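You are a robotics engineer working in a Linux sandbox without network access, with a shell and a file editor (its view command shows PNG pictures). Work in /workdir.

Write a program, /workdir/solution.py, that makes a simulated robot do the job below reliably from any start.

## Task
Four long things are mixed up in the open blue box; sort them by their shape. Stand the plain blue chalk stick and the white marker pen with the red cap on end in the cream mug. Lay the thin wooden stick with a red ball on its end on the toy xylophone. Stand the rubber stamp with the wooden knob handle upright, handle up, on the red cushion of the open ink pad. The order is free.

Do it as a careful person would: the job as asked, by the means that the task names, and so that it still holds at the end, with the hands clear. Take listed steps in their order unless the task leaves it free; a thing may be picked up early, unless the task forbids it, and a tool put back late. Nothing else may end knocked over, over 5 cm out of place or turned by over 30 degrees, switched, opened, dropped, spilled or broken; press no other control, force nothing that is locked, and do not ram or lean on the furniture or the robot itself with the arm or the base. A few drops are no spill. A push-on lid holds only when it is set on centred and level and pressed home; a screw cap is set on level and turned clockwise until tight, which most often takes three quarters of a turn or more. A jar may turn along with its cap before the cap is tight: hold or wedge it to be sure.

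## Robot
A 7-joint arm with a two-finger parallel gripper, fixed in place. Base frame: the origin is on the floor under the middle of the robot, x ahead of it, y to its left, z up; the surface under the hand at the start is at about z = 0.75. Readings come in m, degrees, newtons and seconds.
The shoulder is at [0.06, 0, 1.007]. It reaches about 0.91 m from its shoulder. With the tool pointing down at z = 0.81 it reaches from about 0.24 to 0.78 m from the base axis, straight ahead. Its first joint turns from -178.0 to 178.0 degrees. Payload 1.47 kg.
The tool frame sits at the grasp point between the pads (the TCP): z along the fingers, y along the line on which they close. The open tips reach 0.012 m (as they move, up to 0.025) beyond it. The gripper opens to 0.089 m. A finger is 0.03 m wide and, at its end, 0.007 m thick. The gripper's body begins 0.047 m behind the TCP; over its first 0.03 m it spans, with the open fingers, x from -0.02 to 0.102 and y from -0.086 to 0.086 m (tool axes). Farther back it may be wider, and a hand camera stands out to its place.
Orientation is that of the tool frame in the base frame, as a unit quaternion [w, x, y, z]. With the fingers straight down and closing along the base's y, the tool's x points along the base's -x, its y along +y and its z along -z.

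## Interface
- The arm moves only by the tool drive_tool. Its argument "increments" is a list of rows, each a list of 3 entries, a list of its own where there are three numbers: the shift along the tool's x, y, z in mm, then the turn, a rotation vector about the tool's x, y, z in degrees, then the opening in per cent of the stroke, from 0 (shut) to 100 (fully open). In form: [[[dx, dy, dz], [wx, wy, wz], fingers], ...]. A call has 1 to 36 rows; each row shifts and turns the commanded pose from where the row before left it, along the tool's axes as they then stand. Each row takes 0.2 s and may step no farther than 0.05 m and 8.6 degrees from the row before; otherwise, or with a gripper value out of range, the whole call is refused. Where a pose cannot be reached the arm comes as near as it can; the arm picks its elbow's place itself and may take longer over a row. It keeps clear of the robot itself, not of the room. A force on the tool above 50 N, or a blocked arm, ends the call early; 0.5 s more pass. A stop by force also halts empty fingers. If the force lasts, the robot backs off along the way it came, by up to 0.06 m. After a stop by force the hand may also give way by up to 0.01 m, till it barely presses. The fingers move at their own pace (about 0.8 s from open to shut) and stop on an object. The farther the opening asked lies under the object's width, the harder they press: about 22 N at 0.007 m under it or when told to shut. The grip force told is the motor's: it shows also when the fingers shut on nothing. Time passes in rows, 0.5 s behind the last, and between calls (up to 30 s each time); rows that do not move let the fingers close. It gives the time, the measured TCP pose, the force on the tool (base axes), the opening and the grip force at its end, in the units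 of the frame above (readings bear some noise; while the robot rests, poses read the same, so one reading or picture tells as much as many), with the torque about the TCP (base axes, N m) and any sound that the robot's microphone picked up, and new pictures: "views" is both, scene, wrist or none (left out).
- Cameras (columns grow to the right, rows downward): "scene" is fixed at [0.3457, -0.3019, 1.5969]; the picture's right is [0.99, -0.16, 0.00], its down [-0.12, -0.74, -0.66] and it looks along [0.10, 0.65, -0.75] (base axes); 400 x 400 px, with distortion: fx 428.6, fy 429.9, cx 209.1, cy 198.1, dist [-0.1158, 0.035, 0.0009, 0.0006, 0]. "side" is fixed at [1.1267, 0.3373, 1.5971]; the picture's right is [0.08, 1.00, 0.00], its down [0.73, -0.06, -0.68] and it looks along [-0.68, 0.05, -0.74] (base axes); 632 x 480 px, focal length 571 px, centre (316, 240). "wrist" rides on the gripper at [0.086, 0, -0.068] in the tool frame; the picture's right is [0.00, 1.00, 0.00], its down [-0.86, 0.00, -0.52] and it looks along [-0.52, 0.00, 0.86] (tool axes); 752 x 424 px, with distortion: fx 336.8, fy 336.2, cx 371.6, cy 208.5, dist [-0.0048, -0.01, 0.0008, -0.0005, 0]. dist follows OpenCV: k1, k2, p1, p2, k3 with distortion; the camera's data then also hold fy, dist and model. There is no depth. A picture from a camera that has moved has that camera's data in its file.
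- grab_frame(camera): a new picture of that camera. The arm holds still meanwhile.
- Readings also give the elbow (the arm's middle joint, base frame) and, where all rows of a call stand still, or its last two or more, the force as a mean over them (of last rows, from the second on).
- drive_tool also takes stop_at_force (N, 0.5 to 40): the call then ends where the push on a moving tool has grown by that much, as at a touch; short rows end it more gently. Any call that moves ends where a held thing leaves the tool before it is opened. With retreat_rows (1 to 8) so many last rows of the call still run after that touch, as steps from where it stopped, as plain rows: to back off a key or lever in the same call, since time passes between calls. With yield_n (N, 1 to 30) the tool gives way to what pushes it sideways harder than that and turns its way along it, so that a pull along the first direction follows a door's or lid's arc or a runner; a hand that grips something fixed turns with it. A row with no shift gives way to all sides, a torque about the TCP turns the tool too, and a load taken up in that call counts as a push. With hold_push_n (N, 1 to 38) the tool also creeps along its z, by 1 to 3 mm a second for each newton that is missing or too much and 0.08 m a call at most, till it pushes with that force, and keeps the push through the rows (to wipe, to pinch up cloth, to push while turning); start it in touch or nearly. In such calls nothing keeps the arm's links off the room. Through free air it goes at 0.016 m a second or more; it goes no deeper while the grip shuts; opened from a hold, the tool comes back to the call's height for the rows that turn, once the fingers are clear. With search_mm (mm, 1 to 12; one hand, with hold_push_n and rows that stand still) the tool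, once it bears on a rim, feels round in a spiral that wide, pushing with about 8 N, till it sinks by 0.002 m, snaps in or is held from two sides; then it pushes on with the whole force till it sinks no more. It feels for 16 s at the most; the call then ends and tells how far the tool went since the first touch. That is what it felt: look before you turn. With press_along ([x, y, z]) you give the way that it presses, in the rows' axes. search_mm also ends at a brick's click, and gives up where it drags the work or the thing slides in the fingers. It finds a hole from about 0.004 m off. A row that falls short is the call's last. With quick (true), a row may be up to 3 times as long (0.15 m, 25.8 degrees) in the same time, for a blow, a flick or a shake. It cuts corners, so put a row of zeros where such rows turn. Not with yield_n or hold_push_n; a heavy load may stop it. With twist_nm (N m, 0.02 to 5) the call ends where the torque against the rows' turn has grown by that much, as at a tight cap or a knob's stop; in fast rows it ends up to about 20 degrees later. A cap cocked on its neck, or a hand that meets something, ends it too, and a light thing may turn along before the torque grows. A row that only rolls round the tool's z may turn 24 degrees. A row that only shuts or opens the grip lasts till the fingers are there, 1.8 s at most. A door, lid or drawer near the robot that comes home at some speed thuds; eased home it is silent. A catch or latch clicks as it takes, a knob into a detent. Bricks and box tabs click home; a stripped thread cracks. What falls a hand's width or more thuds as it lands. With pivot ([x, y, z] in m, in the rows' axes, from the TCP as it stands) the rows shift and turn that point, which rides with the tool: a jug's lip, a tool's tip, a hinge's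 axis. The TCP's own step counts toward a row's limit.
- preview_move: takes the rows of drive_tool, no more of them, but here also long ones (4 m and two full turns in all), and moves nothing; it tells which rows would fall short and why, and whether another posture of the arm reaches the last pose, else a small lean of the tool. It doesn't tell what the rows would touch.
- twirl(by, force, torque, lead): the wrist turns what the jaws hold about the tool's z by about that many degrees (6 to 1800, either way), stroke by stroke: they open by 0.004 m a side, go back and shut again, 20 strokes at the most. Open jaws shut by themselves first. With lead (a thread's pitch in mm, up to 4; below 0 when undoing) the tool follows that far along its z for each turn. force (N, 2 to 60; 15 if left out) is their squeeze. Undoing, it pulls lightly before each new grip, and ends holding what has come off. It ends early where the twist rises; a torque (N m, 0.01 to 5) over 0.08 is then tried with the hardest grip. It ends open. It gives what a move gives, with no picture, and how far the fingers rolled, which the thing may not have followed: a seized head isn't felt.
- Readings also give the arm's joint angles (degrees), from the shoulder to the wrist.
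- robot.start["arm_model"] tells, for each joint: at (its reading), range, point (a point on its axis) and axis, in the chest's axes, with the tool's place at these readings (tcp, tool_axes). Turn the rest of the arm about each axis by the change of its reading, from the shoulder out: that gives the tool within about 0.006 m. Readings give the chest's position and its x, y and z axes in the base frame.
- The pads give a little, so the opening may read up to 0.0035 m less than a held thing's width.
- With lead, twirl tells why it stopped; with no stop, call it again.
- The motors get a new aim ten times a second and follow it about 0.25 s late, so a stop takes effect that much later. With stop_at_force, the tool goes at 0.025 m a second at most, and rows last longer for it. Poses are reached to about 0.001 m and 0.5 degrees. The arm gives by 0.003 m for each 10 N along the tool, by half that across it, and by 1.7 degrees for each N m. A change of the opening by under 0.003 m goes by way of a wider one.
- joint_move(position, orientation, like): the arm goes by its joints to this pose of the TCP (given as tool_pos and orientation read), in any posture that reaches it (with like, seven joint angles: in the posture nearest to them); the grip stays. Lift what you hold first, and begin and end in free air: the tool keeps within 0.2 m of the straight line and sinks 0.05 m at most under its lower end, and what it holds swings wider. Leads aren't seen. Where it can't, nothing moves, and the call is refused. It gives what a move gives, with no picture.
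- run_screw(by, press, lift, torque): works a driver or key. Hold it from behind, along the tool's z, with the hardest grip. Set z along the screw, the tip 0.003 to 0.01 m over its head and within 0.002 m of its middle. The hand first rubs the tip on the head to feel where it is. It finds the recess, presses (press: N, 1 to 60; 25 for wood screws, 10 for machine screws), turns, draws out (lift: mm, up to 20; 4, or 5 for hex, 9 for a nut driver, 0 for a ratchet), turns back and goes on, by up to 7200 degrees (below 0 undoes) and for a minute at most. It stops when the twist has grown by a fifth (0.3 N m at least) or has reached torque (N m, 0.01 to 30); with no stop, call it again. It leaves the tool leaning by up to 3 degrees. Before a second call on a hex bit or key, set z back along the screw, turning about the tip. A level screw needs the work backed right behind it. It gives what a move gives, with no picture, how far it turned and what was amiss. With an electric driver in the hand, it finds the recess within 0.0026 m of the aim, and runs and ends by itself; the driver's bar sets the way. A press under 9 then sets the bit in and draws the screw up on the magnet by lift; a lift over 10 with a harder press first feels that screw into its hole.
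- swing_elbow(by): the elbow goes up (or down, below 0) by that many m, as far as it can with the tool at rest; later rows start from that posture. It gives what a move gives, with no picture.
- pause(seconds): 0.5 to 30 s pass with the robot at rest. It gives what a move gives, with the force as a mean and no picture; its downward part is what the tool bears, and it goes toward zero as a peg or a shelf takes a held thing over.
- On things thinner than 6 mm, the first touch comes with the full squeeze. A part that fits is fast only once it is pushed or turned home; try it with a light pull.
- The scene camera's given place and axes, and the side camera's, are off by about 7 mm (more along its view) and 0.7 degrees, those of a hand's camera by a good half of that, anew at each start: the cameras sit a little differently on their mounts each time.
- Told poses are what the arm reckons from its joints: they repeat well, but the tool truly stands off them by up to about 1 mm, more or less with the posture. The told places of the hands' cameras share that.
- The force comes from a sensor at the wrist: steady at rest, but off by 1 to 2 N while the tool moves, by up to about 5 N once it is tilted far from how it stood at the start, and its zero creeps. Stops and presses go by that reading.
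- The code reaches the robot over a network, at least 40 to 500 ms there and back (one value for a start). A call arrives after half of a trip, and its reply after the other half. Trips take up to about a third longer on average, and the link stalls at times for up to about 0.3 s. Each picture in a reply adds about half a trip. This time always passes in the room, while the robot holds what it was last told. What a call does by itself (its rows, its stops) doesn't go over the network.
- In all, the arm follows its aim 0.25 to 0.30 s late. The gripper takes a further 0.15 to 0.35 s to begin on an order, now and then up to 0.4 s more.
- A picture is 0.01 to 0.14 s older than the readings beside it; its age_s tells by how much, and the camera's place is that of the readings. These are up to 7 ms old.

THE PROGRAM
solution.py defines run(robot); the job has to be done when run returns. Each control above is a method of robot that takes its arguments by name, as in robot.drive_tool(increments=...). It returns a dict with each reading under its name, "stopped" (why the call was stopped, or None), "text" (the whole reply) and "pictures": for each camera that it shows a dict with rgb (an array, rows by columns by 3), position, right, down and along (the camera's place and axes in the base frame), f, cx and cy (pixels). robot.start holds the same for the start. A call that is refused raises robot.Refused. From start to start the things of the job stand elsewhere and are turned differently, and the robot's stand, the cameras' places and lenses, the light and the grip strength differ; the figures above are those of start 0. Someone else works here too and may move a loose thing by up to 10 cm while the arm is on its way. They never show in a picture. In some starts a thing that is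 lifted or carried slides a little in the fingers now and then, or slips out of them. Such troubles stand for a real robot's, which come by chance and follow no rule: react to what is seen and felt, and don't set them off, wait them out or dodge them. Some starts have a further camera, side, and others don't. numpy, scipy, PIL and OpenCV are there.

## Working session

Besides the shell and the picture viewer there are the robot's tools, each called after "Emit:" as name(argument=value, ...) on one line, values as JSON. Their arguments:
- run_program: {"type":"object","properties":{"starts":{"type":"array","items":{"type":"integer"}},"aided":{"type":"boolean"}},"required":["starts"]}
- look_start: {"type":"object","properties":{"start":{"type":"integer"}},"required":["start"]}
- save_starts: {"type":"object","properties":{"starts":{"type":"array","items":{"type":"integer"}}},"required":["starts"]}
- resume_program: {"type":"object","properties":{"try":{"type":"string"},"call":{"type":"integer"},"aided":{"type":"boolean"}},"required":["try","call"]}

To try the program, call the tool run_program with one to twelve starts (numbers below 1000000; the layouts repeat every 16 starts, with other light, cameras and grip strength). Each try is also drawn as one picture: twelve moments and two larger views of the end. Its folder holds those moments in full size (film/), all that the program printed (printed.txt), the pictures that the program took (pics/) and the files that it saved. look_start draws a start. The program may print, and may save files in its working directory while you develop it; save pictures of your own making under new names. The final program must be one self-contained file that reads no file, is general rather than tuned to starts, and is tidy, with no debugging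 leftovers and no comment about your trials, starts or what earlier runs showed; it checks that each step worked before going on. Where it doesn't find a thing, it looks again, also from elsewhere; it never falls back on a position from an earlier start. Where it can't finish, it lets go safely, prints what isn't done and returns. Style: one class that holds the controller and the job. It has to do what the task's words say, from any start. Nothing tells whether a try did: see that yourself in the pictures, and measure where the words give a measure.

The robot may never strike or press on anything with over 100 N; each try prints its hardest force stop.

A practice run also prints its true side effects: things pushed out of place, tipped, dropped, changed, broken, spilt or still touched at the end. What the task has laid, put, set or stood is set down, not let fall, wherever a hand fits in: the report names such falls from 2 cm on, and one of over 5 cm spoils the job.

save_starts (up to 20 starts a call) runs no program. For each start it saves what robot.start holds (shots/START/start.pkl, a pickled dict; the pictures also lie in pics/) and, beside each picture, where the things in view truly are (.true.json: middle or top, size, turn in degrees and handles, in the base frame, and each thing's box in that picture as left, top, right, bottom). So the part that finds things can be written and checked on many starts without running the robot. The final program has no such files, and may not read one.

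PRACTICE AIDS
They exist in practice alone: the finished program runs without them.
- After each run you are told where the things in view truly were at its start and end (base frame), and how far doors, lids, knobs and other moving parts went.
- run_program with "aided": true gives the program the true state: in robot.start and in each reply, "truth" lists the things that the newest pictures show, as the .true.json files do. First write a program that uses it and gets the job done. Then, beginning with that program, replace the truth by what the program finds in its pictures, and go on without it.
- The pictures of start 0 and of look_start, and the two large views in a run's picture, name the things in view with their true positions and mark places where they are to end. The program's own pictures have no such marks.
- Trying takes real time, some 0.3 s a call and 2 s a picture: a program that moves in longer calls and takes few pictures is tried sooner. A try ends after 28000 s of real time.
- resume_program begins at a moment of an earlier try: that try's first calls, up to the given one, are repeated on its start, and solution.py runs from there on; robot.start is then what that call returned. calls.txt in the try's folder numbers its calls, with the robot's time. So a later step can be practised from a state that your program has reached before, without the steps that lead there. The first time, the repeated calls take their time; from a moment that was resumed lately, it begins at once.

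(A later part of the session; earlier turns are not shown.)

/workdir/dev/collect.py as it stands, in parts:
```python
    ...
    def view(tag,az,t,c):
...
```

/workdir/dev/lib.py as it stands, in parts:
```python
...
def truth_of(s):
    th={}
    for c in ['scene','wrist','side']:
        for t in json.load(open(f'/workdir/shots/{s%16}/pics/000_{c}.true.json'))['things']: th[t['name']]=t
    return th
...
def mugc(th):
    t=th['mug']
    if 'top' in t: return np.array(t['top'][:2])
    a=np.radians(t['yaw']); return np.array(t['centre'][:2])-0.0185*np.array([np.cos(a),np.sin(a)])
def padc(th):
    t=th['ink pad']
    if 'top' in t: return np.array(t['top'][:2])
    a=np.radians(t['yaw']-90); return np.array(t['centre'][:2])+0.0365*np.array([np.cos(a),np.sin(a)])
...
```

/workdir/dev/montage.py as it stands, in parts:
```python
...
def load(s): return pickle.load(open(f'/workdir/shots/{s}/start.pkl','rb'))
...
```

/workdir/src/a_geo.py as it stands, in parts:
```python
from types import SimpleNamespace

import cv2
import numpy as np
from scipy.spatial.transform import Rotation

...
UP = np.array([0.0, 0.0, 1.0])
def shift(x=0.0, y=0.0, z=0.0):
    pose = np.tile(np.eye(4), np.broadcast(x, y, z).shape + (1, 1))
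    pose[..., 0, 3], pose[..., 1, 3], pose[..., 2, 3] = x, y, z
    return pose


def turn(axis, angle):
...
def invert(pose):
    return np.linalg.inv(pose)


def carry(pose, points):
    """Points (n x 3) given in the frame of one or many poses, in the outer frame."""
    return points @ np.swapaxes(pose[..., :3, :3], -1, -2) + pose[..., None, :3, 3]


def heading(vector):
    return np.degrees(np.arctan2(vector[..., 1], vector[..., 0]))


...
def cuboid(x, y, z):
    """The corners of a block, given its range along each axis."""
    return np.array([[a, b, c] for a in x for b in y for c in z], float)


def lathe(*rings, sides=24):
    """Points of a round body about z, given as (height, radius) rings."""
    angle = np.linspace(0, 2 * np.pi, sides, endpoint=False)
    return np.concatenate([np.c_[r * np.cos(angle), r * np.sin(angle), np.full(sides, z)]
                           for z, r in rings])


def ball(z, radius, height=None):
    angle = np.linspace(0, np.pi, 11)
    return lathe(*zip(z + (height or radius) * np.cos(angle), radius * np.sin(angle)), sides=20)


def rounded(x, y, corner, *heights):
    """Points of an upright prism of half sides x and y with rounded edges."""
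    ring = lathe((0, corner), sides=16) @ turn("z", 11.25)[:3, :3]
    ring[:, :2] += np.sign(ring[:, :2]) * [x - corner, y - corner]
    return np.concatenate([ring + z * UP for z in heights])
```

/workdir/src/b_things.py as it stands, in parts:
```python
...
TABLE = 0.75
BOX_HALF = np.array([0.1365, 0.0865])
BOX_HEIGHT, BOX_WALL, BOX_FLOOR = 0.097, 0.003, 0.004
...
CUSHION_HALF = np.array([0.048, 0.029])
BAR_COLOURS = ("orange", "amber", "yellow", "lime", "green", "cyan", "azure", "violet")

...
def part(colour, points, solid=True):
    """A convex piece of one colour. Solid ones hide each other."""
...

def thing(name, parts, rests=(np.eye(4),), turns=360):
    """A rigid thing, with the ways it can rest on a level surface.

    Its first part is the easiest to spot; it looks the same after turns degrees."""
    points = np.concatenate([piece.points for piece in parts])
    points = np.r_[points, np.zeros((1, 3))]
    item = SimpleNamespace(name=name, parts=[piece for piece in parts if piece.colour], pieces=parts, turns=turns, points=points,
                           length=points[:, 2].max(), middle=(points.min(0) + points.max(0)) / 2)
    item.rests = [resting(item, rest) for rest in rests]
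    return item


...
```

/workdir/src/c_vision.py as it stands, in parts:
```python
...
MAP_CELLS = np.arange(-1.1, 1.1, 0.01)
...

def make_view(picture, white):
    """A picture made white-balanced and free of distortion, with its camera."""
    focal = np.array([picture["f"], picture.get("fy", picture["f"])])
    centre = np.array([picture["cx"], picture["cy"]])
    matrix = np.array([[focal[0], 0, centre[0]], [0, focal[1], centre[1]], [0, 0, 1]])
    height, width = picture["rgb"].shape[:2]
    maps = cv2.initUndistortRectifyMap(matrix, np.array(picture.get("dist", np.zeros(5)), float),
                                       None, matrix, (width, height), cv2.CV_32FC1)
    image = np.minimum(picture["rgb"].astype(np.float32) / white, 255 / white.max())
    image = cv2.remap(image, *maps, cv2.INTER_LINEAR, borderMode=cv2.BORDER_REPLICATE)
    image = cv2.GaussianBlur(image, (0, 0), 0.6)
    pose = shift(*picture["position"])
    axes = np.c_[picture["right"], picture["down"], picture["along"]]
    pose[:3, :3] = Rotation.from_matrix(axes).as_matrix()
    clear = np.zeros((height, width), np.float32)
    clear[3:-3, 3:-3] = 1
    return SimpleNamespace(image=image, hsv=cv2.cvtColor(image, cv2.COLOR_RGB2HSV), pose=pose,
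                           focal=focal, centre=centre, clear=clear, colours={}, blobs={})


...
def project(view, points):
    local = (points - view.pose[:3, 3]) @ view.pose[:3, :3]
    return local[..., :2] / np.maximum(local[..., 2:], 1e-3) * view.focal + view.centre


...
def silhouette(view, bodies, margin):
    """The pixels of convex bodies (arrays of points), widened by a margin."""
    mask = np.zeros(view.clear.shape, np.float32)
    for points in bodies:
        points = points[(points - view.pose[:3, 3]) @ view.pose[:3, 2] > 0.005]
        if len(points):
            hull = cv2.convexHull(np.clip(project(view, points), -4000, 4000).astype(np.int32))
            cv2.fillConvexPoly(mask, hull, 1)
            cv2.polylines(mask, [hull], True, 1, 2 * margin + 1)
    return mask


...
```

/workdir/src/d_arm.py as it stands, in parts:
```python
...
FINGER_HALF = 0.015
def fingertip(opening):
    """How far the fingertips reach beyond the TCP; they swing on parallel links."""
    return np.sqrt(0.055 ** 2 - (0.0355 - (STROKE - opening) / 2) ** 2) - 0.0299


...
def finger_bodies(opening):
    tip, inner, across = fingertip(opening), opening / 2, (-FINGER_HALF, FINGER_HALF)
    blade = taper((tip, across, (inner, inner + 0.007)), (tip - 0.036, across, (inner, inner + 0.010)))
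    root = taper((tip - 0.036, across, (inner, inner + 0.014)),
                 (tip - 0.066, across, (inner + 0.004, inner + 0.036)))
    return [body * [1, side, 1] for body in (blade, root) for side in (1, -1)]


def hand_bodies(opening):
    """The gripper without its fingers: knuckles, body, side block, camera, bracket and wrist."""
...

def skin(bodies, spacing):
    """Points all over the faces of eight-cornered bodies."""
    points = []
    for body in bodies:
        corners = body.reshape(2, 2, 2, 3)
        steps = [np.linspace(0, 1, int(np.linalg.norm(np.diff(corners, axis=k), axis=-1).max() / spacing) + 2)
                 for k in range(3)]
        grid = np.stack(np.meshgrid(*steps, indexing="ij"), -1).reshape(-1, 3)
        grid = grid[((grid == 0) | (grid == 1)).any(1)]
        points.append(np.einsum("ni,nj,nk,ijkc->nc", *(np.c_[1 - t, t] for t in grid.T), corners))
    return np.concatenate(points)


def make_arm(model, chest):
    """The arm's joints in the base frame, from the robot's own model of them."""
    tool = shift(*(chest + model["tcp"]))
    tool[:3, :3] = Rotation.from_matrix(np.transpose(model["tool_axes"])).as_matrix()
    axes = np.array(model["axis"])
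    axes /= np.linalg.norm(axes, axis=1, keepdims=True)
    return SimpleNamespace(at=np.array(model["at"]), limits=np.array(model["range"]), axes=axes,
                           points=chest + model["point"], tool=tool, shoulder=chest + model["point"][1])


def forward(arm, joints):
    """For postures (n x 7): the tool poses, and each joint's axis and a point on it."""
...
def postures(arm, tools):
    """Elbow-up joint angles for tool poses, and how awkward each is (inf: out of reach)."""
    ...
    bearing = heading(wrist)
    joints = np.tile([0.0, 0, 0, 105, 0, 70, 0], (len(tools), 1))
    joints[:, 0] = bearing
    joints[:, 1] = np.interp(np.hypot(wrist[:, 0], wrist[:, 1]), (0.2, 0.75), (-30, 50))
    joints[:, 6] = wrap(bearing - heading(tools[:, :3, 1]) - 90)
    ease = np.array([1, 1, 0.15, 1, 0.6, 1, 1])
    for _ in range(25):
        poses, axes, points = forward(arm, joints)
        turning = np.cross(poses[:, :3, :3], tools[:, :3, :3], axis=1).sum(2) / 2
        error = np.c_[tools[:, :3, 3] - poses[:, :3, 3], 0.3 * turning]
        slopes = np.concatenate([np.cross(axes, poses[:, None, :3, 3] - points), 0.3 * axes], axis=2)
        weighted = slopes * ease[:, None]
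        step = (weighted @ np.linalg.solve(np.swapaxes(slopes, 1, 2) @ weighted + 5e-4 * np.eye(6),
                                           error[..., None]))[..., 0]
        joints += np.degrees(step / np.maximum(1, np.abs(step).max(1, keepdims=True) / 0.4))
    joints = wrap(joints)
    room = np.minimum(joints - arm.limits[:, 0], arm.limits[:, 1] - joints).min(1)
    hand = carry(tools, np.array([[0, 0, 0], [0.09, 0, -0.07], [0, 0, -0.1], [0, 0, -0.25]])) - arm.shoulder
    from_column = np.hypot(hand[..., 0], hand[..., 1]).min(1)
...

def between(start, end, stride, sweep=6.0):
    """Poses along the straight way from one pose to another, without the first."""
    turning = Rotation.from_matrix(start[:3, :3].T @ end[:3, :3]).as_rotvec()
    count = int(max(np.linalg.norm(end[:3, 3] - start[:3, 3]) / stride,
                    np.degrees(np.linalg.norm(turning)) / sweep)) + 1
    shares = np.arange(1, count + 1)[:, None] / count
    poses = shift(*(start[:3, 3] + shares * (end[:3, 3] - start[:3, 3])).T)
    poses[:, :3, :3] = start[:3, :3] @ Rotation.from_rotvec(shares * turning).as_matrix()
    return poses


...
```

```bash
cd /workdir && cat dev/lib.py dev/t5.py dev/t4.py dev/collect.py dev/montage.py
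```

```text
import sys,glob,json,pickle,time
sys.path.insert(0,'/workdir/dev')
from montage import grid,load
for f in sorted(glob.glob('/workdir/src/[a-e]_*.py')): exec(compile(open(f).read(),f,'exec'))
np.set_printoptions(precision=4,suppress=True,linewidth=200)
def tool_of(r):
    q=r['orientation']; T=shift(*r['tool_pos']); T[:3,:3]=Rotation.from_quat([*q[1:],q[0]]).as_matrix(); return T
def truth_of(s):
    th={}
    for c in ['scene','wrist','side']:
        for t in json.load(open(f'/workdir/shots/{s%16}/pics/000_{c}.true.json'))['things']: th[t['name']]=t
    return th
def tobgr(v,k=200): return np.clip(v.image[:,:,::-1]*k,0,255).astype(np.uint8).copy()
def draw(v,items,k=1,im=None):
    if im is None: im=cv2.resize(tobgr(v),None,fx=k,fy=k,interpolation=cv2.INTER_CUBIC)
    for parts,pose in items:
        for p,pts,n,_ in outline(v,parts,pose):
            for u in project(v,pts): cv2.circle(im,tuple(np.round((u+.5)*k-.5).astype(int).tolist()),0 if k<3 else 1,(0,255,0),-1)
    return im
M0=np.eye(4); M0[:3,:3]=Rotation.from_matrix(np.c_[[0,1,0],[-.856,0,-.517],[-.517,0,.856]]).as_matrix(); M0[:3,3]=[.0864,0,-.0672]
def dataset(pat='/workdir/runs/00[34]_*/data.pkl'):
    BOXP=[part('navy',cuboid((-.1365,.1365),(-.0865,.0865),(0,.097)))]
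    for d in sorted(glob.glob(pat)):
        s=int(d.split('start')[1].split('/')[0]); D=pickle.load(open(d,'rb')); th=truth_of(s); w=None; V=[]
        for t,r in D:
            w=table_white(r['pictures']['wrist']['rgb'],w); v=make_view(r['pictures']['wrist'],w); v.tag=t; V.append(v)
            v.pose=tool_of(r)@M0; v.tool=tool_of(r)
            v.clear=masked(v,[carry(v.tool,cuboid((-.015,.015),(sg*.0444,sg*.053),(-.03,.012))) for sg in(1,-1)]+[carry(v.tool,cuboid((-.015,.015),(sg*.0444,sg*.08),(-.05,-.025))) for sg in(1,-1)],margin=14).clear
        c=th['marker pen']['centre']; T=shift(c[0],c[1],.75)@turn('z',th['marker pen']['yaw']-90)
        C,P=fit_camera([v for v in V if v.tag in('box','survey')],BOXP,T)
        for v in V: v.pose=v.tool@M0@C
        yield s,V,th,T,C,P
def mugc(th):
    t=th['mug']
    if 'top' in t: return np.array(t['top'][:2])
    a=np.radians(t['yaw']); return np.array(t['centre'][:2])-0.0185*np.array([np.cos(a),np.sin(a)])
def padc(th):
    t=th['ink pad']
    if 'top' in t: return np.array(t['top'][:2])
    a=np.radians(t['yaw']-90); return np.array(t['centre'][:2])+0.0365*np.array([np.cos(a),np.sin(a)])
def rectify(v,T,ex,ey,res):
    X,Y=np.meshgrid(np.arange(-ex,ex,res),np.arange(ey,-ey,-res))
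    uv=project(v,carry(T,np.c_[X.ravel(),Y.ravel(),0*X.ravel()])).reshape(*X.shape,2).astype(np.float32)
    return cv2.remap(tobgr(v),uv,None,cv2.INTER_CUBIC)
def ticks(im,ex,ey,res):
    for x in np.arange(-round(ex*100),round(ex*100)+1):
        u=int((x/100+ex)/res); cv2.line(im,(u,0),(u,14 if x%5==0 else 6),(0,255,0)); cv2.line(im,(u,im.shape[0]//2-3),(u,im.shape[0]//2+3),(0,255,0))
    for y in np.arange(-round(ey*100),round(ey*100)+1):
        u=int((ey-y/100)/res); cv2.line(im,(0,u),(14 if y%5==0 else 6,u),(0,255,0)); cv2.line(im,(im.shape[1]//2-3,u),(im.shape[1]//2+3,u),(0,255,0))
    return im
from lib import *
def world_of(s):
    th=truth_of(s); st=load(s); arm=make_arm(st['arm_model'],np.array(st['chest position']))
    c=th['marker pen']['centre']; box=shift(c[0],c[1],.75)@turn('z',th['marker pen']['yaw']-90)
    pad=shift(*padc(th),.75)@turn('z',th['ink pad']['yaw']); t=th['toy xylophone']; xy=shift(*t['centre'][:2],.75)@turn('z',t['yaw']+90)
    w=SimpleNamespace(arm=arm,box=box,pad=pad,xylophone=xy,mug=shift(*mugc(th),.75),blocks=box_walls(box),clutter=np.zeros((220,220)),
      surfaces=[(box,BOX_HALF,.754),(pad,(.055,.036),.764),(xy,(.097,.04),.79)])
    P={}
    for it,n in [(CHALK,'chalk stick'),(STAMP,'rubber stamp'),(MARKER,'marker pen'),(MALLET,'xylophone mallet')]:
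        t=th[n]; r=it.rests[0]; P[it.name]=shift(*t['centre'][:2],.754)@turn('z',t['yaw'])@shift(*-carry(r,it.middle[None])[0,:2])@r
    return w,P
def desc(w,T):
    q,c=postures(w.arm,T[None]); return f'lean {np.degrees(np.arccos(-T[2,2])):.0f} camup {T[2,0]:+.1f} q {q[0].round().astype(int)}'
if __name__=='__main__':
  for s in map(int,sys.argv[1:]):
    w,P=world_of(s); walls=w.blocks; items=[CHALK,STAMP,MALLET,MARKER]
    for k,it in enumerate(items):
        w.blocks=walls+[b for o in items if o is not it for b in blocks_of(o,P[o.name])]
        t0=time.time(); poses,costs=goals(w,it); c,g,j=plan_direct(w,it,P[it.name],poses,costs)
        if g: print(s,it.name,round(c,2),desc(w,P[it.name]@invert(g.held)),'->',desc(w,poses[j]@invert(g.held)),round(time.time()-t0,1))
        else: print(s,it.name,'none',round(time.time()-t0,1))
        if g: P[it.name]=poses[j]
from lib import *
ims=[]
for s,V,th,T,C,P in dataset():
    out=[]; items=[]
    SV=[v for v in V if v.tag=='survey']; BV=[v for v in V if v.tag=='box']
    anyw=lambda p: np.hypot(p[:,0],p[:,1])<1.0
    t0=time.time()
    for item,name,views in [(BOX,'gift box',SV),(MUG,'mug',SV),(PAD,'ink pad',SV),(XYLOPHONE,'toy xylophone',SV),(CHALK,'chalk stick',BV[:2]),(STAMP,'rubber stamp',BV[:2]),(MARKER,'marker pen',BV[:2]),(MALLET,'xylophone mallet',BV[:2])]:
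        c={'gift box':T[:2,3],'mug':mugc(th),'ink pad':padc(th)}.get(name); 
        if c is None: c=np.array(th[name]['centre'][:2])
        pose,sc,sh=search(views,item,anyw,levels=(TABLE+(0.004 if views is not SV else 0),))
        p2,sc2,sh2=search(views,item,lambda p: anyw(p)&(np.linalg.norm(p-c,axis=1)>0.1+(item is BOX)*.2),levels=(TABLE,))
        m=carry(pose,item.middle[None])[0] if item is not XYLOPHONE else pose[:3,3]
        out.append(f'{item.name[:5]} {(m[0]-c[0])*1e3:.1f},{(m[1]-c[1])*1e3:.1f} {sc:.2f}/{sc2:.2f}')
        items.append((item.parts,pose))
    print(s,' | '.join(out),round(time.time()-t0,1))
    if s in(3,10): ims+= [draw(BV[3],items,2)[:620,300:1200],draw(BV[1],items,2)[:620,550:1450]]
cv2.imwrite('v.png',grid(ims,2))
import numpy as np, pickle, time
from scipy.spatial.transform import Rotation as Ro
np.set_printoptions(precision=4,suppress=True,linewidth=200)
def pose(r):
    q=r['orientation']; return np.array(r['tool_pos']),Ro.from_quat([*q[1:],q[0]]).as_matrix()
def quat(R):
    q=Ro.from_matrix(R).as_quat(); return [q[3],q[0],q[1],q[2]]
def frame(az,tilt):
    h=np.array([np.cos(az),np.sin(az),0]); up=np.array([0,0,1.])
    z=h*np.sin(tilt)-up*np.cos(tilt); x=h*np.cos(tilt)+up*np.sin(tilt)
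    return np.c_[x,np.cross(z,x),z]
def run(robot):
    s=robot.start; m=s['arm_model']; chest=np.array(s['chest position'])
    at=np.radians(m['at']); ax=np.array(m['axis']); pt=np.array(m['point'])+chest; tcp=np.array(m['tcp'])+chest; R0=np.array(m['tool_axes']).T
    def fk(q):
        R=np.eye(3); t=np.zeros(3); A=[];P=[]
        for i in range(7):
            A.append(R@ax[i]); P.append(R@pt[i]+t)
            Ri=Ro.from_rotvec(ax[i]*(q[i]-at[i])).as_matrix(); t=R@(pt[i]-Ri@pt[i])+t; R=R@Ri
        p=R@tcp+t; A=np.array(A)
        return p,R@R0,np.r_[np.cross(A,p-np.array(P)).T,A.T*0.3]
    def ik(p,R):
        a=np.arctan2(p[1],p[0]-.06); yaw=(np.arctan2(R[1,1],R[0,1])+np.pi/2-a+np.pi)%(2*np.pi)-np.pi
        q0=np.array([a,0,0,1.6,0,1.0,-yaw]); q=q0.copy(); W=np.array([1,1,.2,1,.5,1,1])
        for i in range(60):
            a_,b,J=fk(q); e=np.r_[p-a_,0.3*Ro.from_matrix(R@b.T).as_rotvec()]
            dq=W*(J.T@np.linalg.solve((J*W)@J.T+1e-3*np.eye(6),e)); q+=dq/max(1,abs(dq).max()/.3)
        return q,np.linalg.norm(e)
    truth={t['name']:t for t in s['truth']}

    data=[]
    def view(tag,az,t,c):
        R=frame(az,np.radians(t)); p=np.array(c)-R@[0.086,0,-0.068]
        q,e=ik(p,R)
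        try:
            r=robot.joint_move(position=p.tolist(),orientation=quat(R),like=np.degrees(q).tolist())
            r=robot.drive_tool(increments=[[[0,0,0],[0,0,0],100]],views='wrist')

        except robot.Refused as ex: print(tag,'refused',ex,e,np.degrees(q).round()); return
        data.append((tag,{k:v for k,v in r.items()}))
    def aim(tag,target,daz,t,dist):
        a=np.arctan2(target[1],target[0]-.06)+np.radians(daz)
        R=frame(a,np.radians(t)); d=R@[-0.40,0,0.917]
        view(tag,a,t,np.array(target)-d*dist)
    cen=lambda n: np.array(truth[n].get('centre',truth[n].get('top')))
    b=cen('marker pen'); ab=np.arctan2(b[1],b[0]-.06)
    for da in (-45,0,45):
        a=ab+np.radians(da); view('survey',a,31,[.06+.5*np.cos(a),.5*np.sin(a),1.33])
    for daz,t,d in [(0,23,.33),(-80,10,.33),(80,10,.33),(0,-5,.33)]: aim('box',b+[0,0,.04],daz,t,d)
    if 'mug' in truth: aim('mug',np.r_[cen('mug')[:2],.845],0,0,.25)
    if 'toy xylophone' in truth: aim('xylo',cen('toy xylophone'),0,28,.28)
    if 'ink pad' in truth: aim('pad',cen('ink pad'),0,45,.28)
    pickle.dump(data,open('data.pkl','wb'))
import pickle, numpy as np, cv2, sys, json
def load(s): return pickle.load(open(f'/workdir/shots/{s}/start.pkl','rb'))
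def grid(ims, cols):
    h=max(i.shape[0] for i in ims); w=max(i.shape[1] for i in ims)
    rows=(len(ims)+cols-1)//cols
    G=np.zeros((rows*h,cols*w,3),np.uint8)
    for k,i in enumerate(ims):
        G[k//cols*h:k//cols*h+i.shape[0],k%cols*w:k%cols*w+i.shape[1]]=i
    return G
if __name__=='__main__':
    cam=sys.argv[1]; cols=int(sys.argv[2]); out=sys.argv[3]
    ims=[]
    for s in sys.argv[4:]:
        p=load(s)['pictures']
        if cam not in p: continue
        im=p[cam]['rgb'][:,:,::-1].copy()
        cv2.putText(im,s,(5,20),0,0.7,(0,255,0),2)
        ims.append(im)
    cv2.imwrite(out,grid(ims,cols))
```

View /workdir/start0/pics/000_side.png

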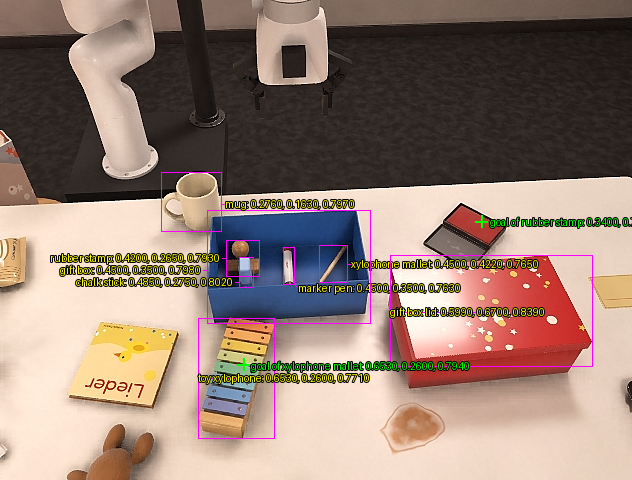

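View /workdir/start0/pics/000_wrist.png

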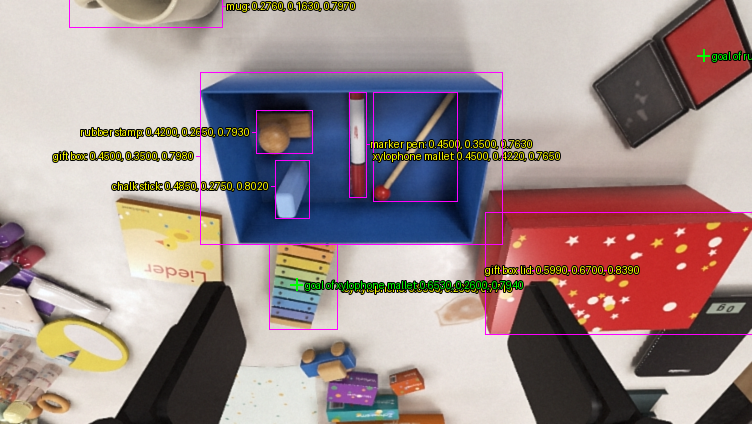

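```bash
cd /workdir && cat shots/0/pics/000_wrist.true.json | python3 -c "
import json,sys
d=json.load(sys.stdin)
for t in d['things']: print(t)
print({k:v for k,v in d.items() if k!='things'})
"; cat shots/0/pics/000_side.true.json | python3 -c "
import json,sys
d=json.load(sys.stdin)
for t in d['things']: print(t)
"; cd dev; time python3 t5.py 0 3
```

```text
{'name': 'chalk stick', 'centre': [0.485, 0.275, 0.802], 'size': [0.02, 0.031, 0.096], 'yaw': -90.0, 'tilt': 0, 'foot_top_z': [0.754, 0.85], 'box': [275, 160, 309, 218]}
{'name': 'rubber stamp', 'centre': [0.42, 0.265, 0.793], 'size': [0.062, 0.032, 0.078], 'yaw': -90.0, 'tilt': 0, 'foot_top_z': [0.754, 0.832], 'handles': [[0.42, 0.265, 0.815]], 'box': [256, 110, 312, 153]}
{'name': 'ink pad', 'top': [0.34, 0.74, 0.764], 'size': [0.096, 0.058], 'yaw': -135.0}
{'name': 'marker pen', 'centre': [0.45, 0.35, 0.763], 'size': [0.135, 0.02, 0.018], 'yaw': 0.0, 'tilt': 0, 'foot_top_z': [0.754, 0.772], 'box': [349, 92, 366, 197]}
{'name': 'xylophone mallet', 'centre': [0.45, 0.422, 0.765], 'size': [0.171, 0.021, 0.022], 'yaw': -32.0, 'tilt': 0, 'foot_top_z': [0.754, 0.776], 'box': [373, 92, 457, 201]}
{'name': 'toy xylophone', 'centre': [0.653, 0.26, 0.771], 'size': [0.079, 0.193, 0.042], 'yaw': -105.0, 'tilt': 0, 'foot_top_z': [0.75, 0.792], 'box': [269, 244, 337, 329]}
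{'name': 'gift box', 'centre': [0.45, 0.35, 0.798], 'size': [0.273, 0.173, 0.097], 'yaw': -90.0, 'tilt': 0, 'foot_top_z': [0.75, 0.847], 'box': [200, 72, 502, 244]}
{'name': 'mug', 'centre': [0.276, 0.163, 0.797], 'size': [0.116, 0.078, 0.095], 'yaw': -74.0, 'tilt': 0, 'foot_top_z': [0.75, 0.845], 'handles': [[0.291, 0.111, 0.805]], 'box': [69, -17, 222, 27]}
{'name': 'gift box lid', 'centre': [0.599, 0.67, 0.839], 'size': [0.28, 0.18, 0.02], 'yaw': -88.0, 'tilt': 0, 'foot_top_z': [0.829, 0.849], 'box': [485, 212, 757, 334]}
{'time_s': 0.0}
{'name': 'chalk stick', 'centre': [0.485, 0.275, 0.802], 'size': [0.02, 0.031, 0.096], 'yaw': -90.0, 'tilt': 0, 'foot_top_z': [0.754, 0.85], 'box': [239, 257, 253, 287]}
{'name': 'rubber stamp', 'centre': [0.42, 0.265, 0.793], 'size': [0.062, 0.032, 0.078], 'yaw': -90.0, 'tilt': 0, 'foot_top_z': [0.754, 0.832], 'handles': [[0.42, 0.265, 0.815]], 'box': [226, 240, 259, 276]}
{'name': 'ink pad', 'top': [0.34, 0.74, 0.764], 'size': [0.096, 0.058], 'yaw': -135.0}
{'name': 'marker pen', 'centre': [0.45, 0.35, 0.763], 'size': [0.135, 0.02, 0.018], 'yaw': 0.0, 'tilt': 0, 'foot_top_z': [0.754, 0.772], 'box': [283, 247, 294, 284]}
{'name': 'xylophone mallet', 'centre': [0.45, 0.422, 0.765], 'size': [0.171, 0.021, 0.022], 'yaw': -32.0, 'tilt': 0, 'foot_top_z': [0.754, 0.776], 'box': [319, 245, 347, 282]}
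{'name': 'toy xylophone', 'centre': [0.653, 0.26, 0.771], 'size': [0.079, 0.193, 0.042], 'yaw': -105.0, 'tilt': 0, 'foot_top_z': [0.75, 0.792], 'box': [198, 318, 274, 438]}
{'name': 'gift box', 'centre': [0.45, 0.35, 0.798], 'size': [0.273, 0.173, 0.097], 'yaw': -90.0, 'tilt': 0, 'foot_top_z': [0.75, 0.847], 'box': [207, 210, 370, 323]}
{'name': 'mug', 'centre': [0.276, 0.163, 0.797], 'size': [0.116, 0.078, 0.095], 'yaw': -74.0, 'tilt': 0, 'foot_top_z': [0.75, 0.845], 'handles': [[0.291, 0.111, 0.805]], 'box': [161, 172, 221, 231]}
{'name': 'gift box lid', 'centre': [0.599, 0.67, 0.839], 'size': [0.28, 0.18, 0.02], 'yaw': -88.0, 'tilt': 0, 'foot_top_z': [0.829, 0.849], 'box': [390, 255, 592, 366]}
0 chalk 1.52 lean 8 camup -0.1 q [ 31  20   0 110   5  57  28] -> lean 8 camup -0.1 q [ 41 -21   0 157  -2  52  -8] 7.3
0 stamp 2.31 lean 24 camup +0.4 q [  28    7    1  137   40   38 -109] -> lean 24 camup +0.4 q [71 58 -1 58 -5 40 14] 6.3
0 mallet 1.91 lean 16 camup +0.3 q [ 51  34  -3 103 -21  42  96] -> lean 16 camup +0.3 q [ 26  40  -2  88 -14  40  49] 1.3
0 marker none 3.5
3 chalk 1.51 lean 8 camup -0.1 q [-26  24   0 104   3  60  18] -> lean 8 camup -0.1 q [-21 -21   0 157   2  52   8] 4.0
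3 stamp 3.98 lean 48 camup -0.7 q [-10  45  -2  81 -18  98 -23] -> lean 48 camup -0.7 q [  33   66  -10   53  -44   33 -103] 7.0
3 mallet 1.97 lean 16 camup +0.3 q [ -6  32  -3 108 -22  37  86] -> lean 16 camup +0.3 q [-27  50   2  70  14  50 -58] 1.4
3 marker none 3.3
real	0m34.598s
user	1m4.381s
sys	0m0.724s
```

```bash
cd /workdir && mkdir -p dev/old && cp -r src dev/old/src1 && python3 - <<'EOF'
import re
# ---------- geometry
p='src/a_geo.py'; s=open(p).read()
s=s.replace('''from types import SimpleNamespace

import cv2
import numpy as np
''','''from functools import lru_cache
from types import SimpleNamespace

import cv2
import numpy as np
from scipy.spatial import ConvexHull
''')
s=s.replace('''def heading(vector):''','''def turning(start, end):
    """The rotation vector (radians, in the first pose's axes) from one pose to another."""
    return Rotation.from_matrix(np.swapaxes(start[..., :3, :3], -1, -2) @ end[..., :3, :3]).as_rotvec()


def apart(start, end):
    """The distance and the angle between poses."""
    return (np.linalg.norm(end[..., :3, 3] - start[..., :3, 3], axis=-1),
            np.degrees(np.linalg.norm(turning(start, end), axis=-1)))


def heading(vector):''')
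s+='''

def over(polygon, points, margin=0.0):
    """Whether points lie over a convex body, as seen from above."""
    sides = ConvexHull(polygon[:, :2]).equations
    return (points[..., :2] @ sides[:, :2].T + sides[:, 2] < margin).all(-1)


def skin(bodies, spacing):
    """Points all over the faces of convex bodies, their edges and corners above all."""
    kept = []
    for body in bodies:
        points = []
        for triangle in body[ConvexHull(body).simplices]:
            steps = int(2 * np.ptp(triangle, axis=0).max() / spacing) + 1
            i, j = np.tril_indices(steps + 1)
            points.append(np.c_[steps - i, i - j, j] @ triangle / steps)
        points = np.concatenate(points)
        points = points[np.argsort(-np.abs((points - body.mean(0)) / np.ptp(body, axis=0)).sum(1))]
        kept.append(points[np.unique(np.round(points / spacing), axis=0, return_index=True)[1]])
    return np.concatenate(kept)
'''
open(p,'w').write(s)

# ---------- things
p='src/b_things.py'; s=open(p).read()
a=s.index('def thing('); 
s=s[:a]+'''def thing(name, parts, bodies=None, rests=(np.eye(4),), turns=360):
    """A rigid thing: the parts that are seen, the first of them the easiest to spot, and
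    the bodies that take up room. It looks the same after turns degrees."""
    bodies = bodies or [piece.points for piece in parts]
    points = np.concatenate(bodies)
    return SimpleNamespace(name=name, parts=parts, bodies=bodies, points=points, turns=turns,
                           length=points[:, 2].max(), middle=(points.min(0) + points.max(0)) / 2,
                           rests=[shift(z=-carry(rest, points)[:, 2].min()) @ rest for rest in rests])


def plate(x, y, *heights):
    return cuboid(x, (-y, y), heights)


# The four long things have their z along their length and their foot at z = 0.
CHALK = thing("chalk", [part("chalk", rounded(0.010, 0.0155, 0.004, 0, 0.096))],
              rests=(np.eye(4), turn("y", 90), turn("x", 90)), turns=180)
MARKER = thing("marker", [part("red", lathe((0.0875, 0.009), (0.131, 0.009), (0.135, 0.007))),
                          part("white", lathe((0.0075, 0.0085), (0.086, 0.0085))),
                          part("red", lathe((0, 0.008), (0.0075, 0.0083)))], rests=(turn("y", 90),))
MALLET = thing("mallet", [part("red", ball(0.1605, 0.0105)),
                          part("beech", lathe((0, 0.004), (0.151, 0.004), sides=12))],
               rests=(turn("y", 87.7),))
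STAMP_PARTS = [part("oak", ball(0.062, 0.016)),
               part("oak", rounded(0.0305, 0.0155, 0.004, 0.006, 0.021)),
               part("oak", lathe((0.021, 0.007), (0.05, 0.008), sides=12))]
STAMP = thing("stamp", STAMP_PARTS,
              [rounded(0.029, 0.014, 0.002, 0, 0.006)] + [piece.points for piece in STAMP_PARTS],
              rests=(np.eye(4), turn("x", 90), turn("y", 108)))

# The four holders stand on the table. Each has two bodies: its outside, and the surface it offers.
BOX_OUTSIDE = plate((-0.1365, 0.1365), 0.0865, 0, 0.097)
BOX = thing("blue box", [part("navy", BOX_OUTSIDE)],
            [BOX_OUTSIDE, plate((-0.1335, 0.1335), 0.0835, 0.004)], turns=180)
MUG_OUTSIDE = lathe((0, 0.034), (0.01, 0.0395), (0.095, 0.0395), sides=36)
MUG = thing("mug", [part("hollow", lathe((0.095, 0.036), sides=36), solid=False), part("cream", MUG_OUTSIDE)],
            [MUG_OUTSIDE, lathe((0.007, 0.036), sides=36)], turns=1)
PAD = thing("ink pad", [part("red", plate((-0.05, 0.05), 0.031, 0.014), solid=False)]
            + [part("black", cuboid((-0.055, 0.055), (side * 0.0315, side * 0.036), (0.015,)), solid=False)
               for side in (1, -1)],
            [plate((-0.055, 0.055), 0.036, 0, 0.016), plate((-0.048, 0.048), 0.029, 0.014)], turns=180)
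XYLOPHONE = thing("xylophone", [
    part(BAR_COLOURS[i], plate(0.02155 * i + np.array([-0.0906, -0.0734]), 0.039 - 0.0007 * i, 0.04), solid=False)
    for i in (4, 0, 1, 2, 3, 5, 6, 7)], [plate((-0.097, 0.097), 0.04, 0, 0.04), plate((-0.091, 0.078), 0.036, 0.04)])

HOLDERS = (BOX, MUG, PAD, XYLOPHONE)
LONG_THINGS = (CHALK, STAMP, MALLET, MARKER)
HOMES = {"chalk": MUG, "stamp": PAD, "mallet": XYLOPHONE, "marker": MUG}


def depth_of(holder):
    """How high a holder's surface lies above the table."""
    return holder.bodies[1][0, 2]
'''
a=s.index('BOX_HALF ='); b=s.index('BAR_COLOURS =')
s=s[:a]+s[b:]
s=s.replace('depth_of','surface_height')
open(p,'w').write(s)

# ---------- vision
p='src/c_vision.py'; s=open(p).read()
s=s.replace('''def make_view(picture, white):
    """A picture made white-balanced and free of distortion, with its camera."""''','''def told_pose(picture):
    """The camera's pose as the robot tells it."""
    pose = shift(*picture["position"])
    pose[:3, :3] = Rotation.from_matrix(np.c_[picture["right"], picture["down"], picture["along"]]).as_matrix()
    return pose


def make_view(picture, white, pose):
    """A picture made white-balanced and free of distortion, with its camera."""''')
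s=s.replace('''    pose = shift(*picture["position"])
    axes = np.c_[picture["right"], picture["down"], picture["along"]]
    pose[:3, :3] = Rotation.from_matrix(axes).as_matrix()
    clear''','''    clear''')
s=s.replace('''        points = points[(points - view.pose[:3, 3]) @ view.pose[:3, 2] > 0.005]
        if len(points):
            hull = cv2.convexHull(np.clip(project(view, points), -4000, 4000).astype(np.int32))
''','''        depth = (points - view.pose[:3, 3]) @ view.pose[:3, 2] - 0.015
        ahead = depth > 0
        if ahead.any():
            share = depth[ahead, None] / (depth[ahead, None] - depth[~ahead])
            cuts = points[ahead, None] + share[..., None] * (points[~ahead] - points[ahead, None])
            hull = cv2.convexHull(project(view, np.r_[points[ahead], cuts.reshape(-1, 3)]).astype(np.int32))
''')
open(p,'w').write(s)

# ---------- arm
p='src/d_arm.py'; s=open(p).read()
a=s.index('def skin('); b=s.index('def make_arm')
s=s[:a]+'''@lru_cache
def hand_skin(opening):
    """Points all over the fingers and, with some room to spare, the rest of the hand."""
    roomy = [body + 0.003 * np.sign(body - body.mean(0)) for body in hand_bodies(opening)]
    return np.r_[skin(finger_bodies(opening), 0.005), skin(roomy, 0.009)]


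'''+s[b:]
s=s.replace('''        turning = np.cross(poses[:, :3, :3], tools[:, :3, :3], axis=1).sum(2) / 2
        error = np.c_[tools[:, :3, 3] - poses[:, :3, 3], 0.3 * turning]''','''        error = np.c_[tools[:, :3, 3] - poses[:, :3, 3],
                      0.15 * np.cross(poses[:, :3, :3], tools[:, :3, :3], axis=1).sum(2)]''')
a=s.index('def between(')
s=s[:a]+'''def between(start, end, stride):
    """Poses along the straight way from one pose to another, without the first."""
    distance, angle = apart(start, end)
    count = int(max(distance / stride, angle / 4)) + 1
    shares = np.arange(1, count + 1)[:, None] / count
    poses = shift(*(start[:3, 3] + shares * (end[:3, 3] - start[:3, 3])).T)
    poses[:, :3, :3] = start[:3, :3] @ Rotation.from_rotvec(shares * turning(start, end)).as_matrix()
    return poses


def swing(arm, start, end, tool, goal, load):
    """Poses along a gentle sweep of the joints, in which the load's lowest point never dips."""
    shares = np.linspace(0, 1, 600)[:, None]
    poses = forward(arm, start + shares * (end - start))[0]
    mismatch = (1 - shares) * turning(poses[0], tool) + shares * turning(poses[-1], goal)
    poses[:, :3, 3] += (1 - shares) * (tool - poses[0])[:3, 3] + shares * (goal - poses[-1])[:3, 3]
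    poses[:, :3, :3] = poses[:, :3, :3] @ Rotation.from_rotvec(mismatch).as_matrix()
    lowest = carry(poses, load)[..., 2].min(1)
    poses[:, 2, 3] += np.linspace(lowest[0], lowest[-1], len(poses)) - lowest
    distance, angle = apart(poses[:-1], poses[1:])
    effort = np.r_[0, np.cumsum(np.maximum(distance / 0.04, angle / 7))]
    pace = np.sin(np.linspace(0, np.pi, int(effort[-1] * 1.35) + 4)[1:-1]) ** 0.5
    marks = np.interp(np.cumsum(pace) / pace.sum() * effort[-1], effort, np.arange(len(poses)))
    return poses[np.round(marks).astype(int)]
'''
open(p,'w').write(s)
EOF
cat > src/e_plan.py <<'EOF'


# ---------------------------------------------------------------- planning
# The hand comes to everything straight from above, so a height map tells what is in its way.

CELL = 0.001
MARGINS = (2, 3, 5, 8, 12)                 # in cells
PENALTIES = (np.inf, 1.0, 0.6, 0.3, 0.1)   # for coming within each margin
FINGER_GAP = 0.0018                        # between the fingertips and what a thing lies on
RELEASE_GAP = 0.007                        # how much wider than a thing the fingers open to let go


def make_world(arm, poses, bodies, clutter):
    """What the planner knows: height maps of the known bodies, one for each margin, and of all else."""
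    points = np.concatenate(bodies)[:, :2]
    corner = points.min(0) - 0.3
    heights = np.full(((points.max(0) + 0.3 - corner) / CELL).astype(int), TABLE, np.float32)
    grid = np.dstack(np.meshgrid(MAP_CELLS, MAP_CELLS, indexing="ij"))
    clutter = clutter.copy()
    for body in bodies:
        cells = np.round((body[:, :2] - corner) / CELL).astype(np.int32)
        cv2.fillConvexPoly(heights, cv2.convexHull(cells[:, ::-1].copy()), float(body[:, 2].max()))
        clutter[over(body, grid, 0.015)] = TABLE
    layers = [heights]
    for step in np.diff(MARGINS, prepend=0):
        disc = np.hypot(*np.mgrid[-step:step + 1, -step:step + 1]) < step + 0.3
        layers.append(cv2.dilate(layers[-1], disc.astype(np.uint8)))
    return SimpleNamespace(arm=arm, poses=poses, corner=corner, layers=np.dstack(layers[1:]), clutter=clutter)


def look_up(heights, corner, cell, places):
    cells = np.round((places[:, :2] - corner) / cell).astype(int)
    return heights[tuple(np.clip(cells, 0, np.array(heights.shape[:2]) - 1).T)]


def crowding(world, poses, points):
    """For each pose, the cost of the points it carries coming near to anything."""
    rows, columns = np.nonzero(poses[:, 2, :3] @ points.T + poses[:, 2, 3:] < TABLE + 0.15)
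    places = np.einsum("nij,nj->ni", poses[rows, :3, :3], points[columns]) + poses[rows, :3, 3]
    cost, sunk = np.zeros((2, len(poses)))
    for penalty, near in zip(PENALTIES, (look_up(world.layers, world.corner, CELL, places) > places[:, 2:]).T):
        cost[np.unique(rows[near])] += penalty
    np.maximum.at(sunk, rows, look_up(world.clutter, MAP_CELLS[0], 0.01, places) - places[:, 2])
    return cost + 60 * sunk


def leaning(world, tools):
    """The cost of the tool's lean alone; inf where the arm is plainly too short."""
    lean = np.degrees(np.arccos(np.clip(-tools[..., 2, 2], -1, 1)))
    reach = np.linalg.norm(tools[..., :3, 3] - 0.25 * tools[..., :3, 2] - world.arm.shoulder, axis=-1)
    cost = (lean / 70) ** 2 + (lean / 58) ** 6 + (3 * tools[..., 2, 1]) ** 4
    return np.where((lean < 68) & (reach < 0.73), cost, np.inf)


def tool_cost(world, tools, openings):
    """The cost of the hand's nearness to things and of the arm's posture, at and above these poses."""
    cost = np.zeros(len(tools))
    for opening in np.unique(openings):
        some = openings == opening
        cost[some] = crowding(world, tools[some], hand_skin(round(opening, 3)))
    for rise in (0.0, 0.11):
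        some = np.isfinite(cost)
        cost[some] += postures(world.arm, shift(z=rise) @ tools[some])[1] / 2
    return cost


def grips(item, pose):
    """Where a thing may be pinched: (place along it, closing direction, width, cost)."""
    if item is CHALK:
        return [(place, pose[:3, axis], width, extra + 0.2 * (0.02 < place < 0.08))
                for place in (0.011, 0.025, 0.048, 0.071, 0.085)
                for axis, width, extra in ((0, 0.02, 0.0), (1, 0.031, 0.3))]
    if item is STAMP and pose[2, 2] > 0.8:
        return [(0.062, pose[:3, :3] @ turn("z", angle)[:3, 0], 0.032, 0.0) for angle in range(0, 180, 15)]
    across = np.cross(UP, pose[:3, 2]) + 1e-6 * pose[:3, 0]
    across /= np.linalg.norm(across)
    if item is STAMP:
        return [(0.062, across, 0.032, 0.0), (0.013, pose[:3, 0], 0.062, 0.6), (0.013, pose[:3, 1], 0.032, 0.6)]
    if item is MARKER:
        places = [(place, 0.018, 6 * abs(place - 0.0675))
                  for place in (0.017, 0.027, 0.045, 0.0675, 0.095, 0.108, 0.118)]
    else:
        places = [(place, 0.008, 12 * abs(place - 0.105)) for place in (0.03, 0.06, 0.085, 0.105, 0.125)]
    rolls = [(Rotation.from_rotvec(np.radians(roll) * pose[:3, 2]).apply(across), abs(roll) / 12)
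             for roll in (0, 12, -12)]
    return [(place, closing, width, cost + extra) for place, width, cost in places for closing, extra in rolls]


def grasps(world, item, pose):
    """Ways to take a thing: its poses in the tool frame, the widths gripped, the openings and the costs."""
    floor = carry(pose, item.points)[:, 2].min() + FINGER_GAP
    entries = []
    for place, closing, width, cost in grips(item, pose):
        point = pose[:3, 3] + place * pose[:3, 2]
        for y in (closing, -closing) if abs(closing[2]) < 0.6 else ():
            z = (y[2] * y - UP) / np.sqrt(1 - y[2] ** 2)
            grip = shift(*point)
            grip[:3, :3] = np.c_[np.cross(y, z), y, z]
            tools = grip @ turn("y", np.arange(-56, 57, 8.0)) @ shift(z=0.013 - fingertip(width))
            pads = carry(tools, cuboid((-FINGER_HALF, FINGER_HALF), (0,), (fingertip(width),)))
            for spare, extra in ((0.024, 0.0), (0.012, 0.8)):
                tips = carry(tools, np.concatenate(finger_bodies(width + spare) + finger_bodies(width)))
                rise = np.maximum(0, floor - tips[..., 2].min(1))
                bites = point[2] - rise - pads[..., 2].min(1)
                entries += [(tool, width, width + spare, cost + extra + np.exp(1 - bite / 0.002))
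                            for tool, bite in zip(shift(z=rise) @ tools, bites) if bite > 0.002]
    tools, widths, openings, costs = (np.array(column) for column in zip(*entries))
    held = invert(tools) @ pose
    costs += np.where(carry(held, item.points)[..., 2].min(1) > -0.04, leaning(world, tools), np.inf)
    some = np.isfinite(costs)
    costs[some] += tool_cost(world, tools[some], openings[some])
    some = np.isfinite(costs)
    return SimpleNamespace(held=held[some], widths=widths[some], openings=openings[some], costs=costs[some])


def end_over_end(item):
    return shift(z=item.length) @ turn("x", 180)


def with_crowding(world, item, entries):
    """The poses and costs of (pose, cost) entries, with the cost of the thing coming near to others."""
    poses, costs = (np.array(column) for column in zip(*entries))
    return poses, costs + crowding(world, shift(z=0.003) @ poses, skin(item.bodies, 0.005))


def goals(world, item):
    """The poses in which a thing is where it belongs, with a cost for each."""
    home = HOMES[item.name]
    surface = world.poses[home.name] @ shift(z=surface_height(home))
    if item is STAMP:
        entries = [(surface @ turn("z", half + off), (off / 18) ** 2)
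                   for half in (0, 180) for off in (0, 8, -8, 16, -16)]
    elif item is MALLET:
        lying = shift(-item.length / 2) @ item.rests[0]
        entries = [(surface @ shift(-0.006) @ turn("z", half + off) @ lying @ turn("z", roll), (off / 8) ** 2)
                   for half in (0, 180) for off in (0, 8, -8) for roll in (0, 12, -12)]
    elif item is CHALK and not over(carry(surface, home.bodies[1]), world.poses.get("marker", np.eye(4))[:3, 3]):
        entries = [(surface @ turn("z", angle) @ shift(side) @ end, 0.0) for angle in range(0, 360, 20)
                   for side in (0.006, -0.006) for end in (np.eye(4), end_over_end(item))]
    else:
        x, y = (grid.ravel() for grid in np.meshgrid(*[np.arange(-0.026, 0.027, 0.002)] * 2))
        spots = surface @ shift(x, y)
        blocked = look_up(world.layers[..., 0], world.corner, CELL, spots[:, :3, 3]) > surface[2, 3] + 0.003
        room = np.hypot(x[:, None] - x[blocked], y[:, None] - y[blocked]).min(1, initial=0.05)
        spot = spots[np.minimum(room, 0.034 - np.hypot(x, y)).argmax()]
        entries = [(spot @ turn("z", angle) @ end, extra) for angle in range(0, 360, 15)
                   for end, extra in ((np.eye(4), 0.0), (end_over_end(item), 1.0 * (item is MARKER)))]
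    return with_crowding(world, item, entries)


def stages(world, item):
    """Poses in which a thing could be set down to be taken anew, with a cost for each."""
    floor = world.poses[BOX.name] @ shift(z=surface_height(BOX))
    centred = shift(*-carry(item.rests[0], item.middle[None])[0, :2]) @ item.rests[0]
    return with_crowding(world, item, [(floor @ shift(x) @ turn("z", angle) @ centred, 0.0)
                                       for x in (0.05, -0.05) for angle in (0, 180)])


def best_move(world, holds, poses, costs):
    """The cheapest way to bring a thing to one of some poses: (cost, which hold, which pose)."""
    tools = poses @ invert(holds.held)[:, None]
    bounds = holds.costs[:, None] + costs + leaning(world, tools)
    order = np.argsort(bounds, axis=None)[:min(np.isfinite(bounds).sum(), 6000)]
    best = np.inf, None, None
    for first in range(0, len(order), 300):
        rows, columns = np.unravel_index(order[first:first + 300], bounds.shape)
        if bounds[rows[0], columns[0]] > best[0] - 0.3:
            break
        total = bounds[rows, columns] + tool_cost(world, tools[rows, columns], holds.widths[rows] + RELEASE_GAP)
        if total.min() < best[0]:
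            best = total.min(), rows[total.argmin()], columns[total.argmin()]
    return best


def plan(world, item, holds):
    """The best of some holds, the pose to bring the thing to with it, and whether that is its goal.

    Where no hold will do for the goal, the thing goes to a stage on the way there."""
    poses, costs = goals(world, item)
    count = len(poses)
    for detours in range(3):
        if detours:
            stops, stop_costs = stages(world, item)
            onward = [cost + 1 + best_move(world, grasps(world, item, stop), poses, costs)[0]
                      if np.isfinite(cost) else np.inf for stop, cost in zip(stops, stop_costs)]
            poses, costs = np.r_[poses[:count], stops], np.r_[costs[:count], onward]
        cost, row, column = best_move(world, holds, poses, costs)
        if cost < 7 + 6 * detours:
            return row, poses[column], column < count
    raise RuntimeError(f"no clear way to move the {item.name}")
EOF
cd dev && cat > t5.py <<'EOF'
from lib import *
def poses_of(s):
    th=truth_of(s); st=load(s); arm=make_arm(st['arm_model'],np.array(st['chest position']))
    c=th['marker pen']['centre']; box=shift(c[0],c[1],.75)@turn('z',th['marker pen']['yaw']-90)
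    pad=shift(*padc(th),.75)@turn('z',th['ink pad']['yaw']); t=th['toy xylophone']; xy=shift(*t['centre'][:2],.75)@turn('z',t['yaw']+90)
    P={BOX.name:box,PAD.name:pad,XYLOPHONE.name:xy,MUG.name:shift(*mugc(th),.75)}
    for it,n in [(CHALK,'chalk stick'),(STAMP,'rubber stamp'),(MARKER,'marker pen'),(MALLET,'xylophone mallet')]:
        t=th[n]; r=it.rests[0]; P[it.name]=shift(*t['centre'][:2],.754)@turn('z',t['yaw'])@shift(*-carry(r,it.middle[None])[0,:2])@r
    return arm,P
def world_for(arm,P,it):
    return make_world(arm,P,[carry(P[o.name],b) for o in HOLDERS+LONG_THINGS if o is not it for b in o.bodies],np.full((220,220),.75))
def desc(w,T):
    q,c=postures(w.arm,T[None]); return f'lean {np.degrees(np.arccos(-T[2,2])):.0f} up {T[2,0]:+.1f} q {q[0].round().astype(int)} {c[0]:.1f}'
if __name__=='__main__':
  for s in map(int,sys.argv[1:]):
    arm,P=poses_of(s)
    for it in LONG_THINGS:
      for k in range(3):
        t0=time.time(); w=world_for(arm,P,it); H=grasps(w,it,P[it.name]); t1=time.time()
        try: i,T,final=plan(w,it,H)
        except RuntimeError as e: print(s,e); break
        print(s,it.name,f'{H.costs[i]:.1f} op {H.openings[i]:.3f} at {invert(H.held[i])[2,3]:.3f}',desc(w,P[it.name]@invert(H.held[i])),'->',desc(w,T@invert(H.held[i])),f'{t1-t0:.1f}+{time.time()-t1:.1f}s')
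        P[it.name]=T
        if final: break
EOF
export OMP_NUM_THREADS=1 OPENBLAS_NUM_THREADS=1; time python3 t5.py 0 3
```

```text
0 chalk 0.0 op 0.044 at 0.097 lean 0 up +0.0 q [ 33  15   0 118   0  47  33] 0.0 -> lean 0 up +0.0 q [ 42 -28   0 164   0  45  12] 0.5 0.3+0.4s
0 stamp 0.4 op 0.056 at 0.072 lean 32 up -0.5 q [ 46  28  -2 103 -15  77 -23] 0.0 -> lean 32 up -0.5 q [  76   57   -5   63  -24   36 -128] 0.4 0.4+0.2s
0 mallet 1.5 op 0.032 at 0.123 lean 16 up +0.3 q [ 51  34  -3 103 -21  42  96] 0.2 -> lean 16 up +0.3 q [ 26  40  -2  89 -14  40  49] 0.1 0.2+0.2s
0 marker 0.3 op 0.042 at 0.097 lean 8 up -0.1 q [ 37  33   1 103   6  51  34] 0.0 -> lean 8 up -0.1 q [ 43  26  -1 113  -8  46 -42] 0.0 0.6+3.1s
0 marker 1.4 op 0.042 at 0.116 lean 40 up +0.6 q [ 54  49  -3  78 -21  86 149] 0.6 -> lean 50 up -0.8 q [  9   4   0 136  29  84  24] 0.1 0.5+0.2s
3 chalk 0.0 op 0.044 at 0.097 lean 8 up -0.1 q [-26  24   0 104   3  60  18] 0.0 -> lean 8 up -0.1 q [-21 -21   0 157   2  52   8] 0.2 0.2+0.2s
3 stamp 0.9 op 0.056 at 0.070 lean 48 up -0.7 q [-10  45  -2  81 -18  98 -23] 0.0 -> lean 48 up -0.7 q [  33   64  -11   57  -44   27 -106] 0.7 0.3+0.1s
3 mallet 0.9 op 0.032 at 0.123 lean 16 up +0.3 q [ -6  32  -3 108 -22  37  86] 0.2 -> lean 16 up +0.3 q [-27  51   2  69  14  50 -58] 0.1 0.2+0.2s
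3 marker 0.3 op 0.042 at 0.097 lean 8 up -0.1 q [-19  34   1 100   4  53  24] 0.0 -> lean 8 up -0.1 q [-14  26  -1 114  -9  44 -53] 0.1 0.5+3.1s
3 marker 1.3 op 0.042 at 0.116 lean 40 up +0.6 q [ -1  45  -4  86 -27  79 143] 0.5 -> lean 50 up -0.8 q [-52   5   0 135  28  85  24] 0.1 0.4+0.2s
real	0m12.343s
user	0m11.514s
sys	0m0.695s
```

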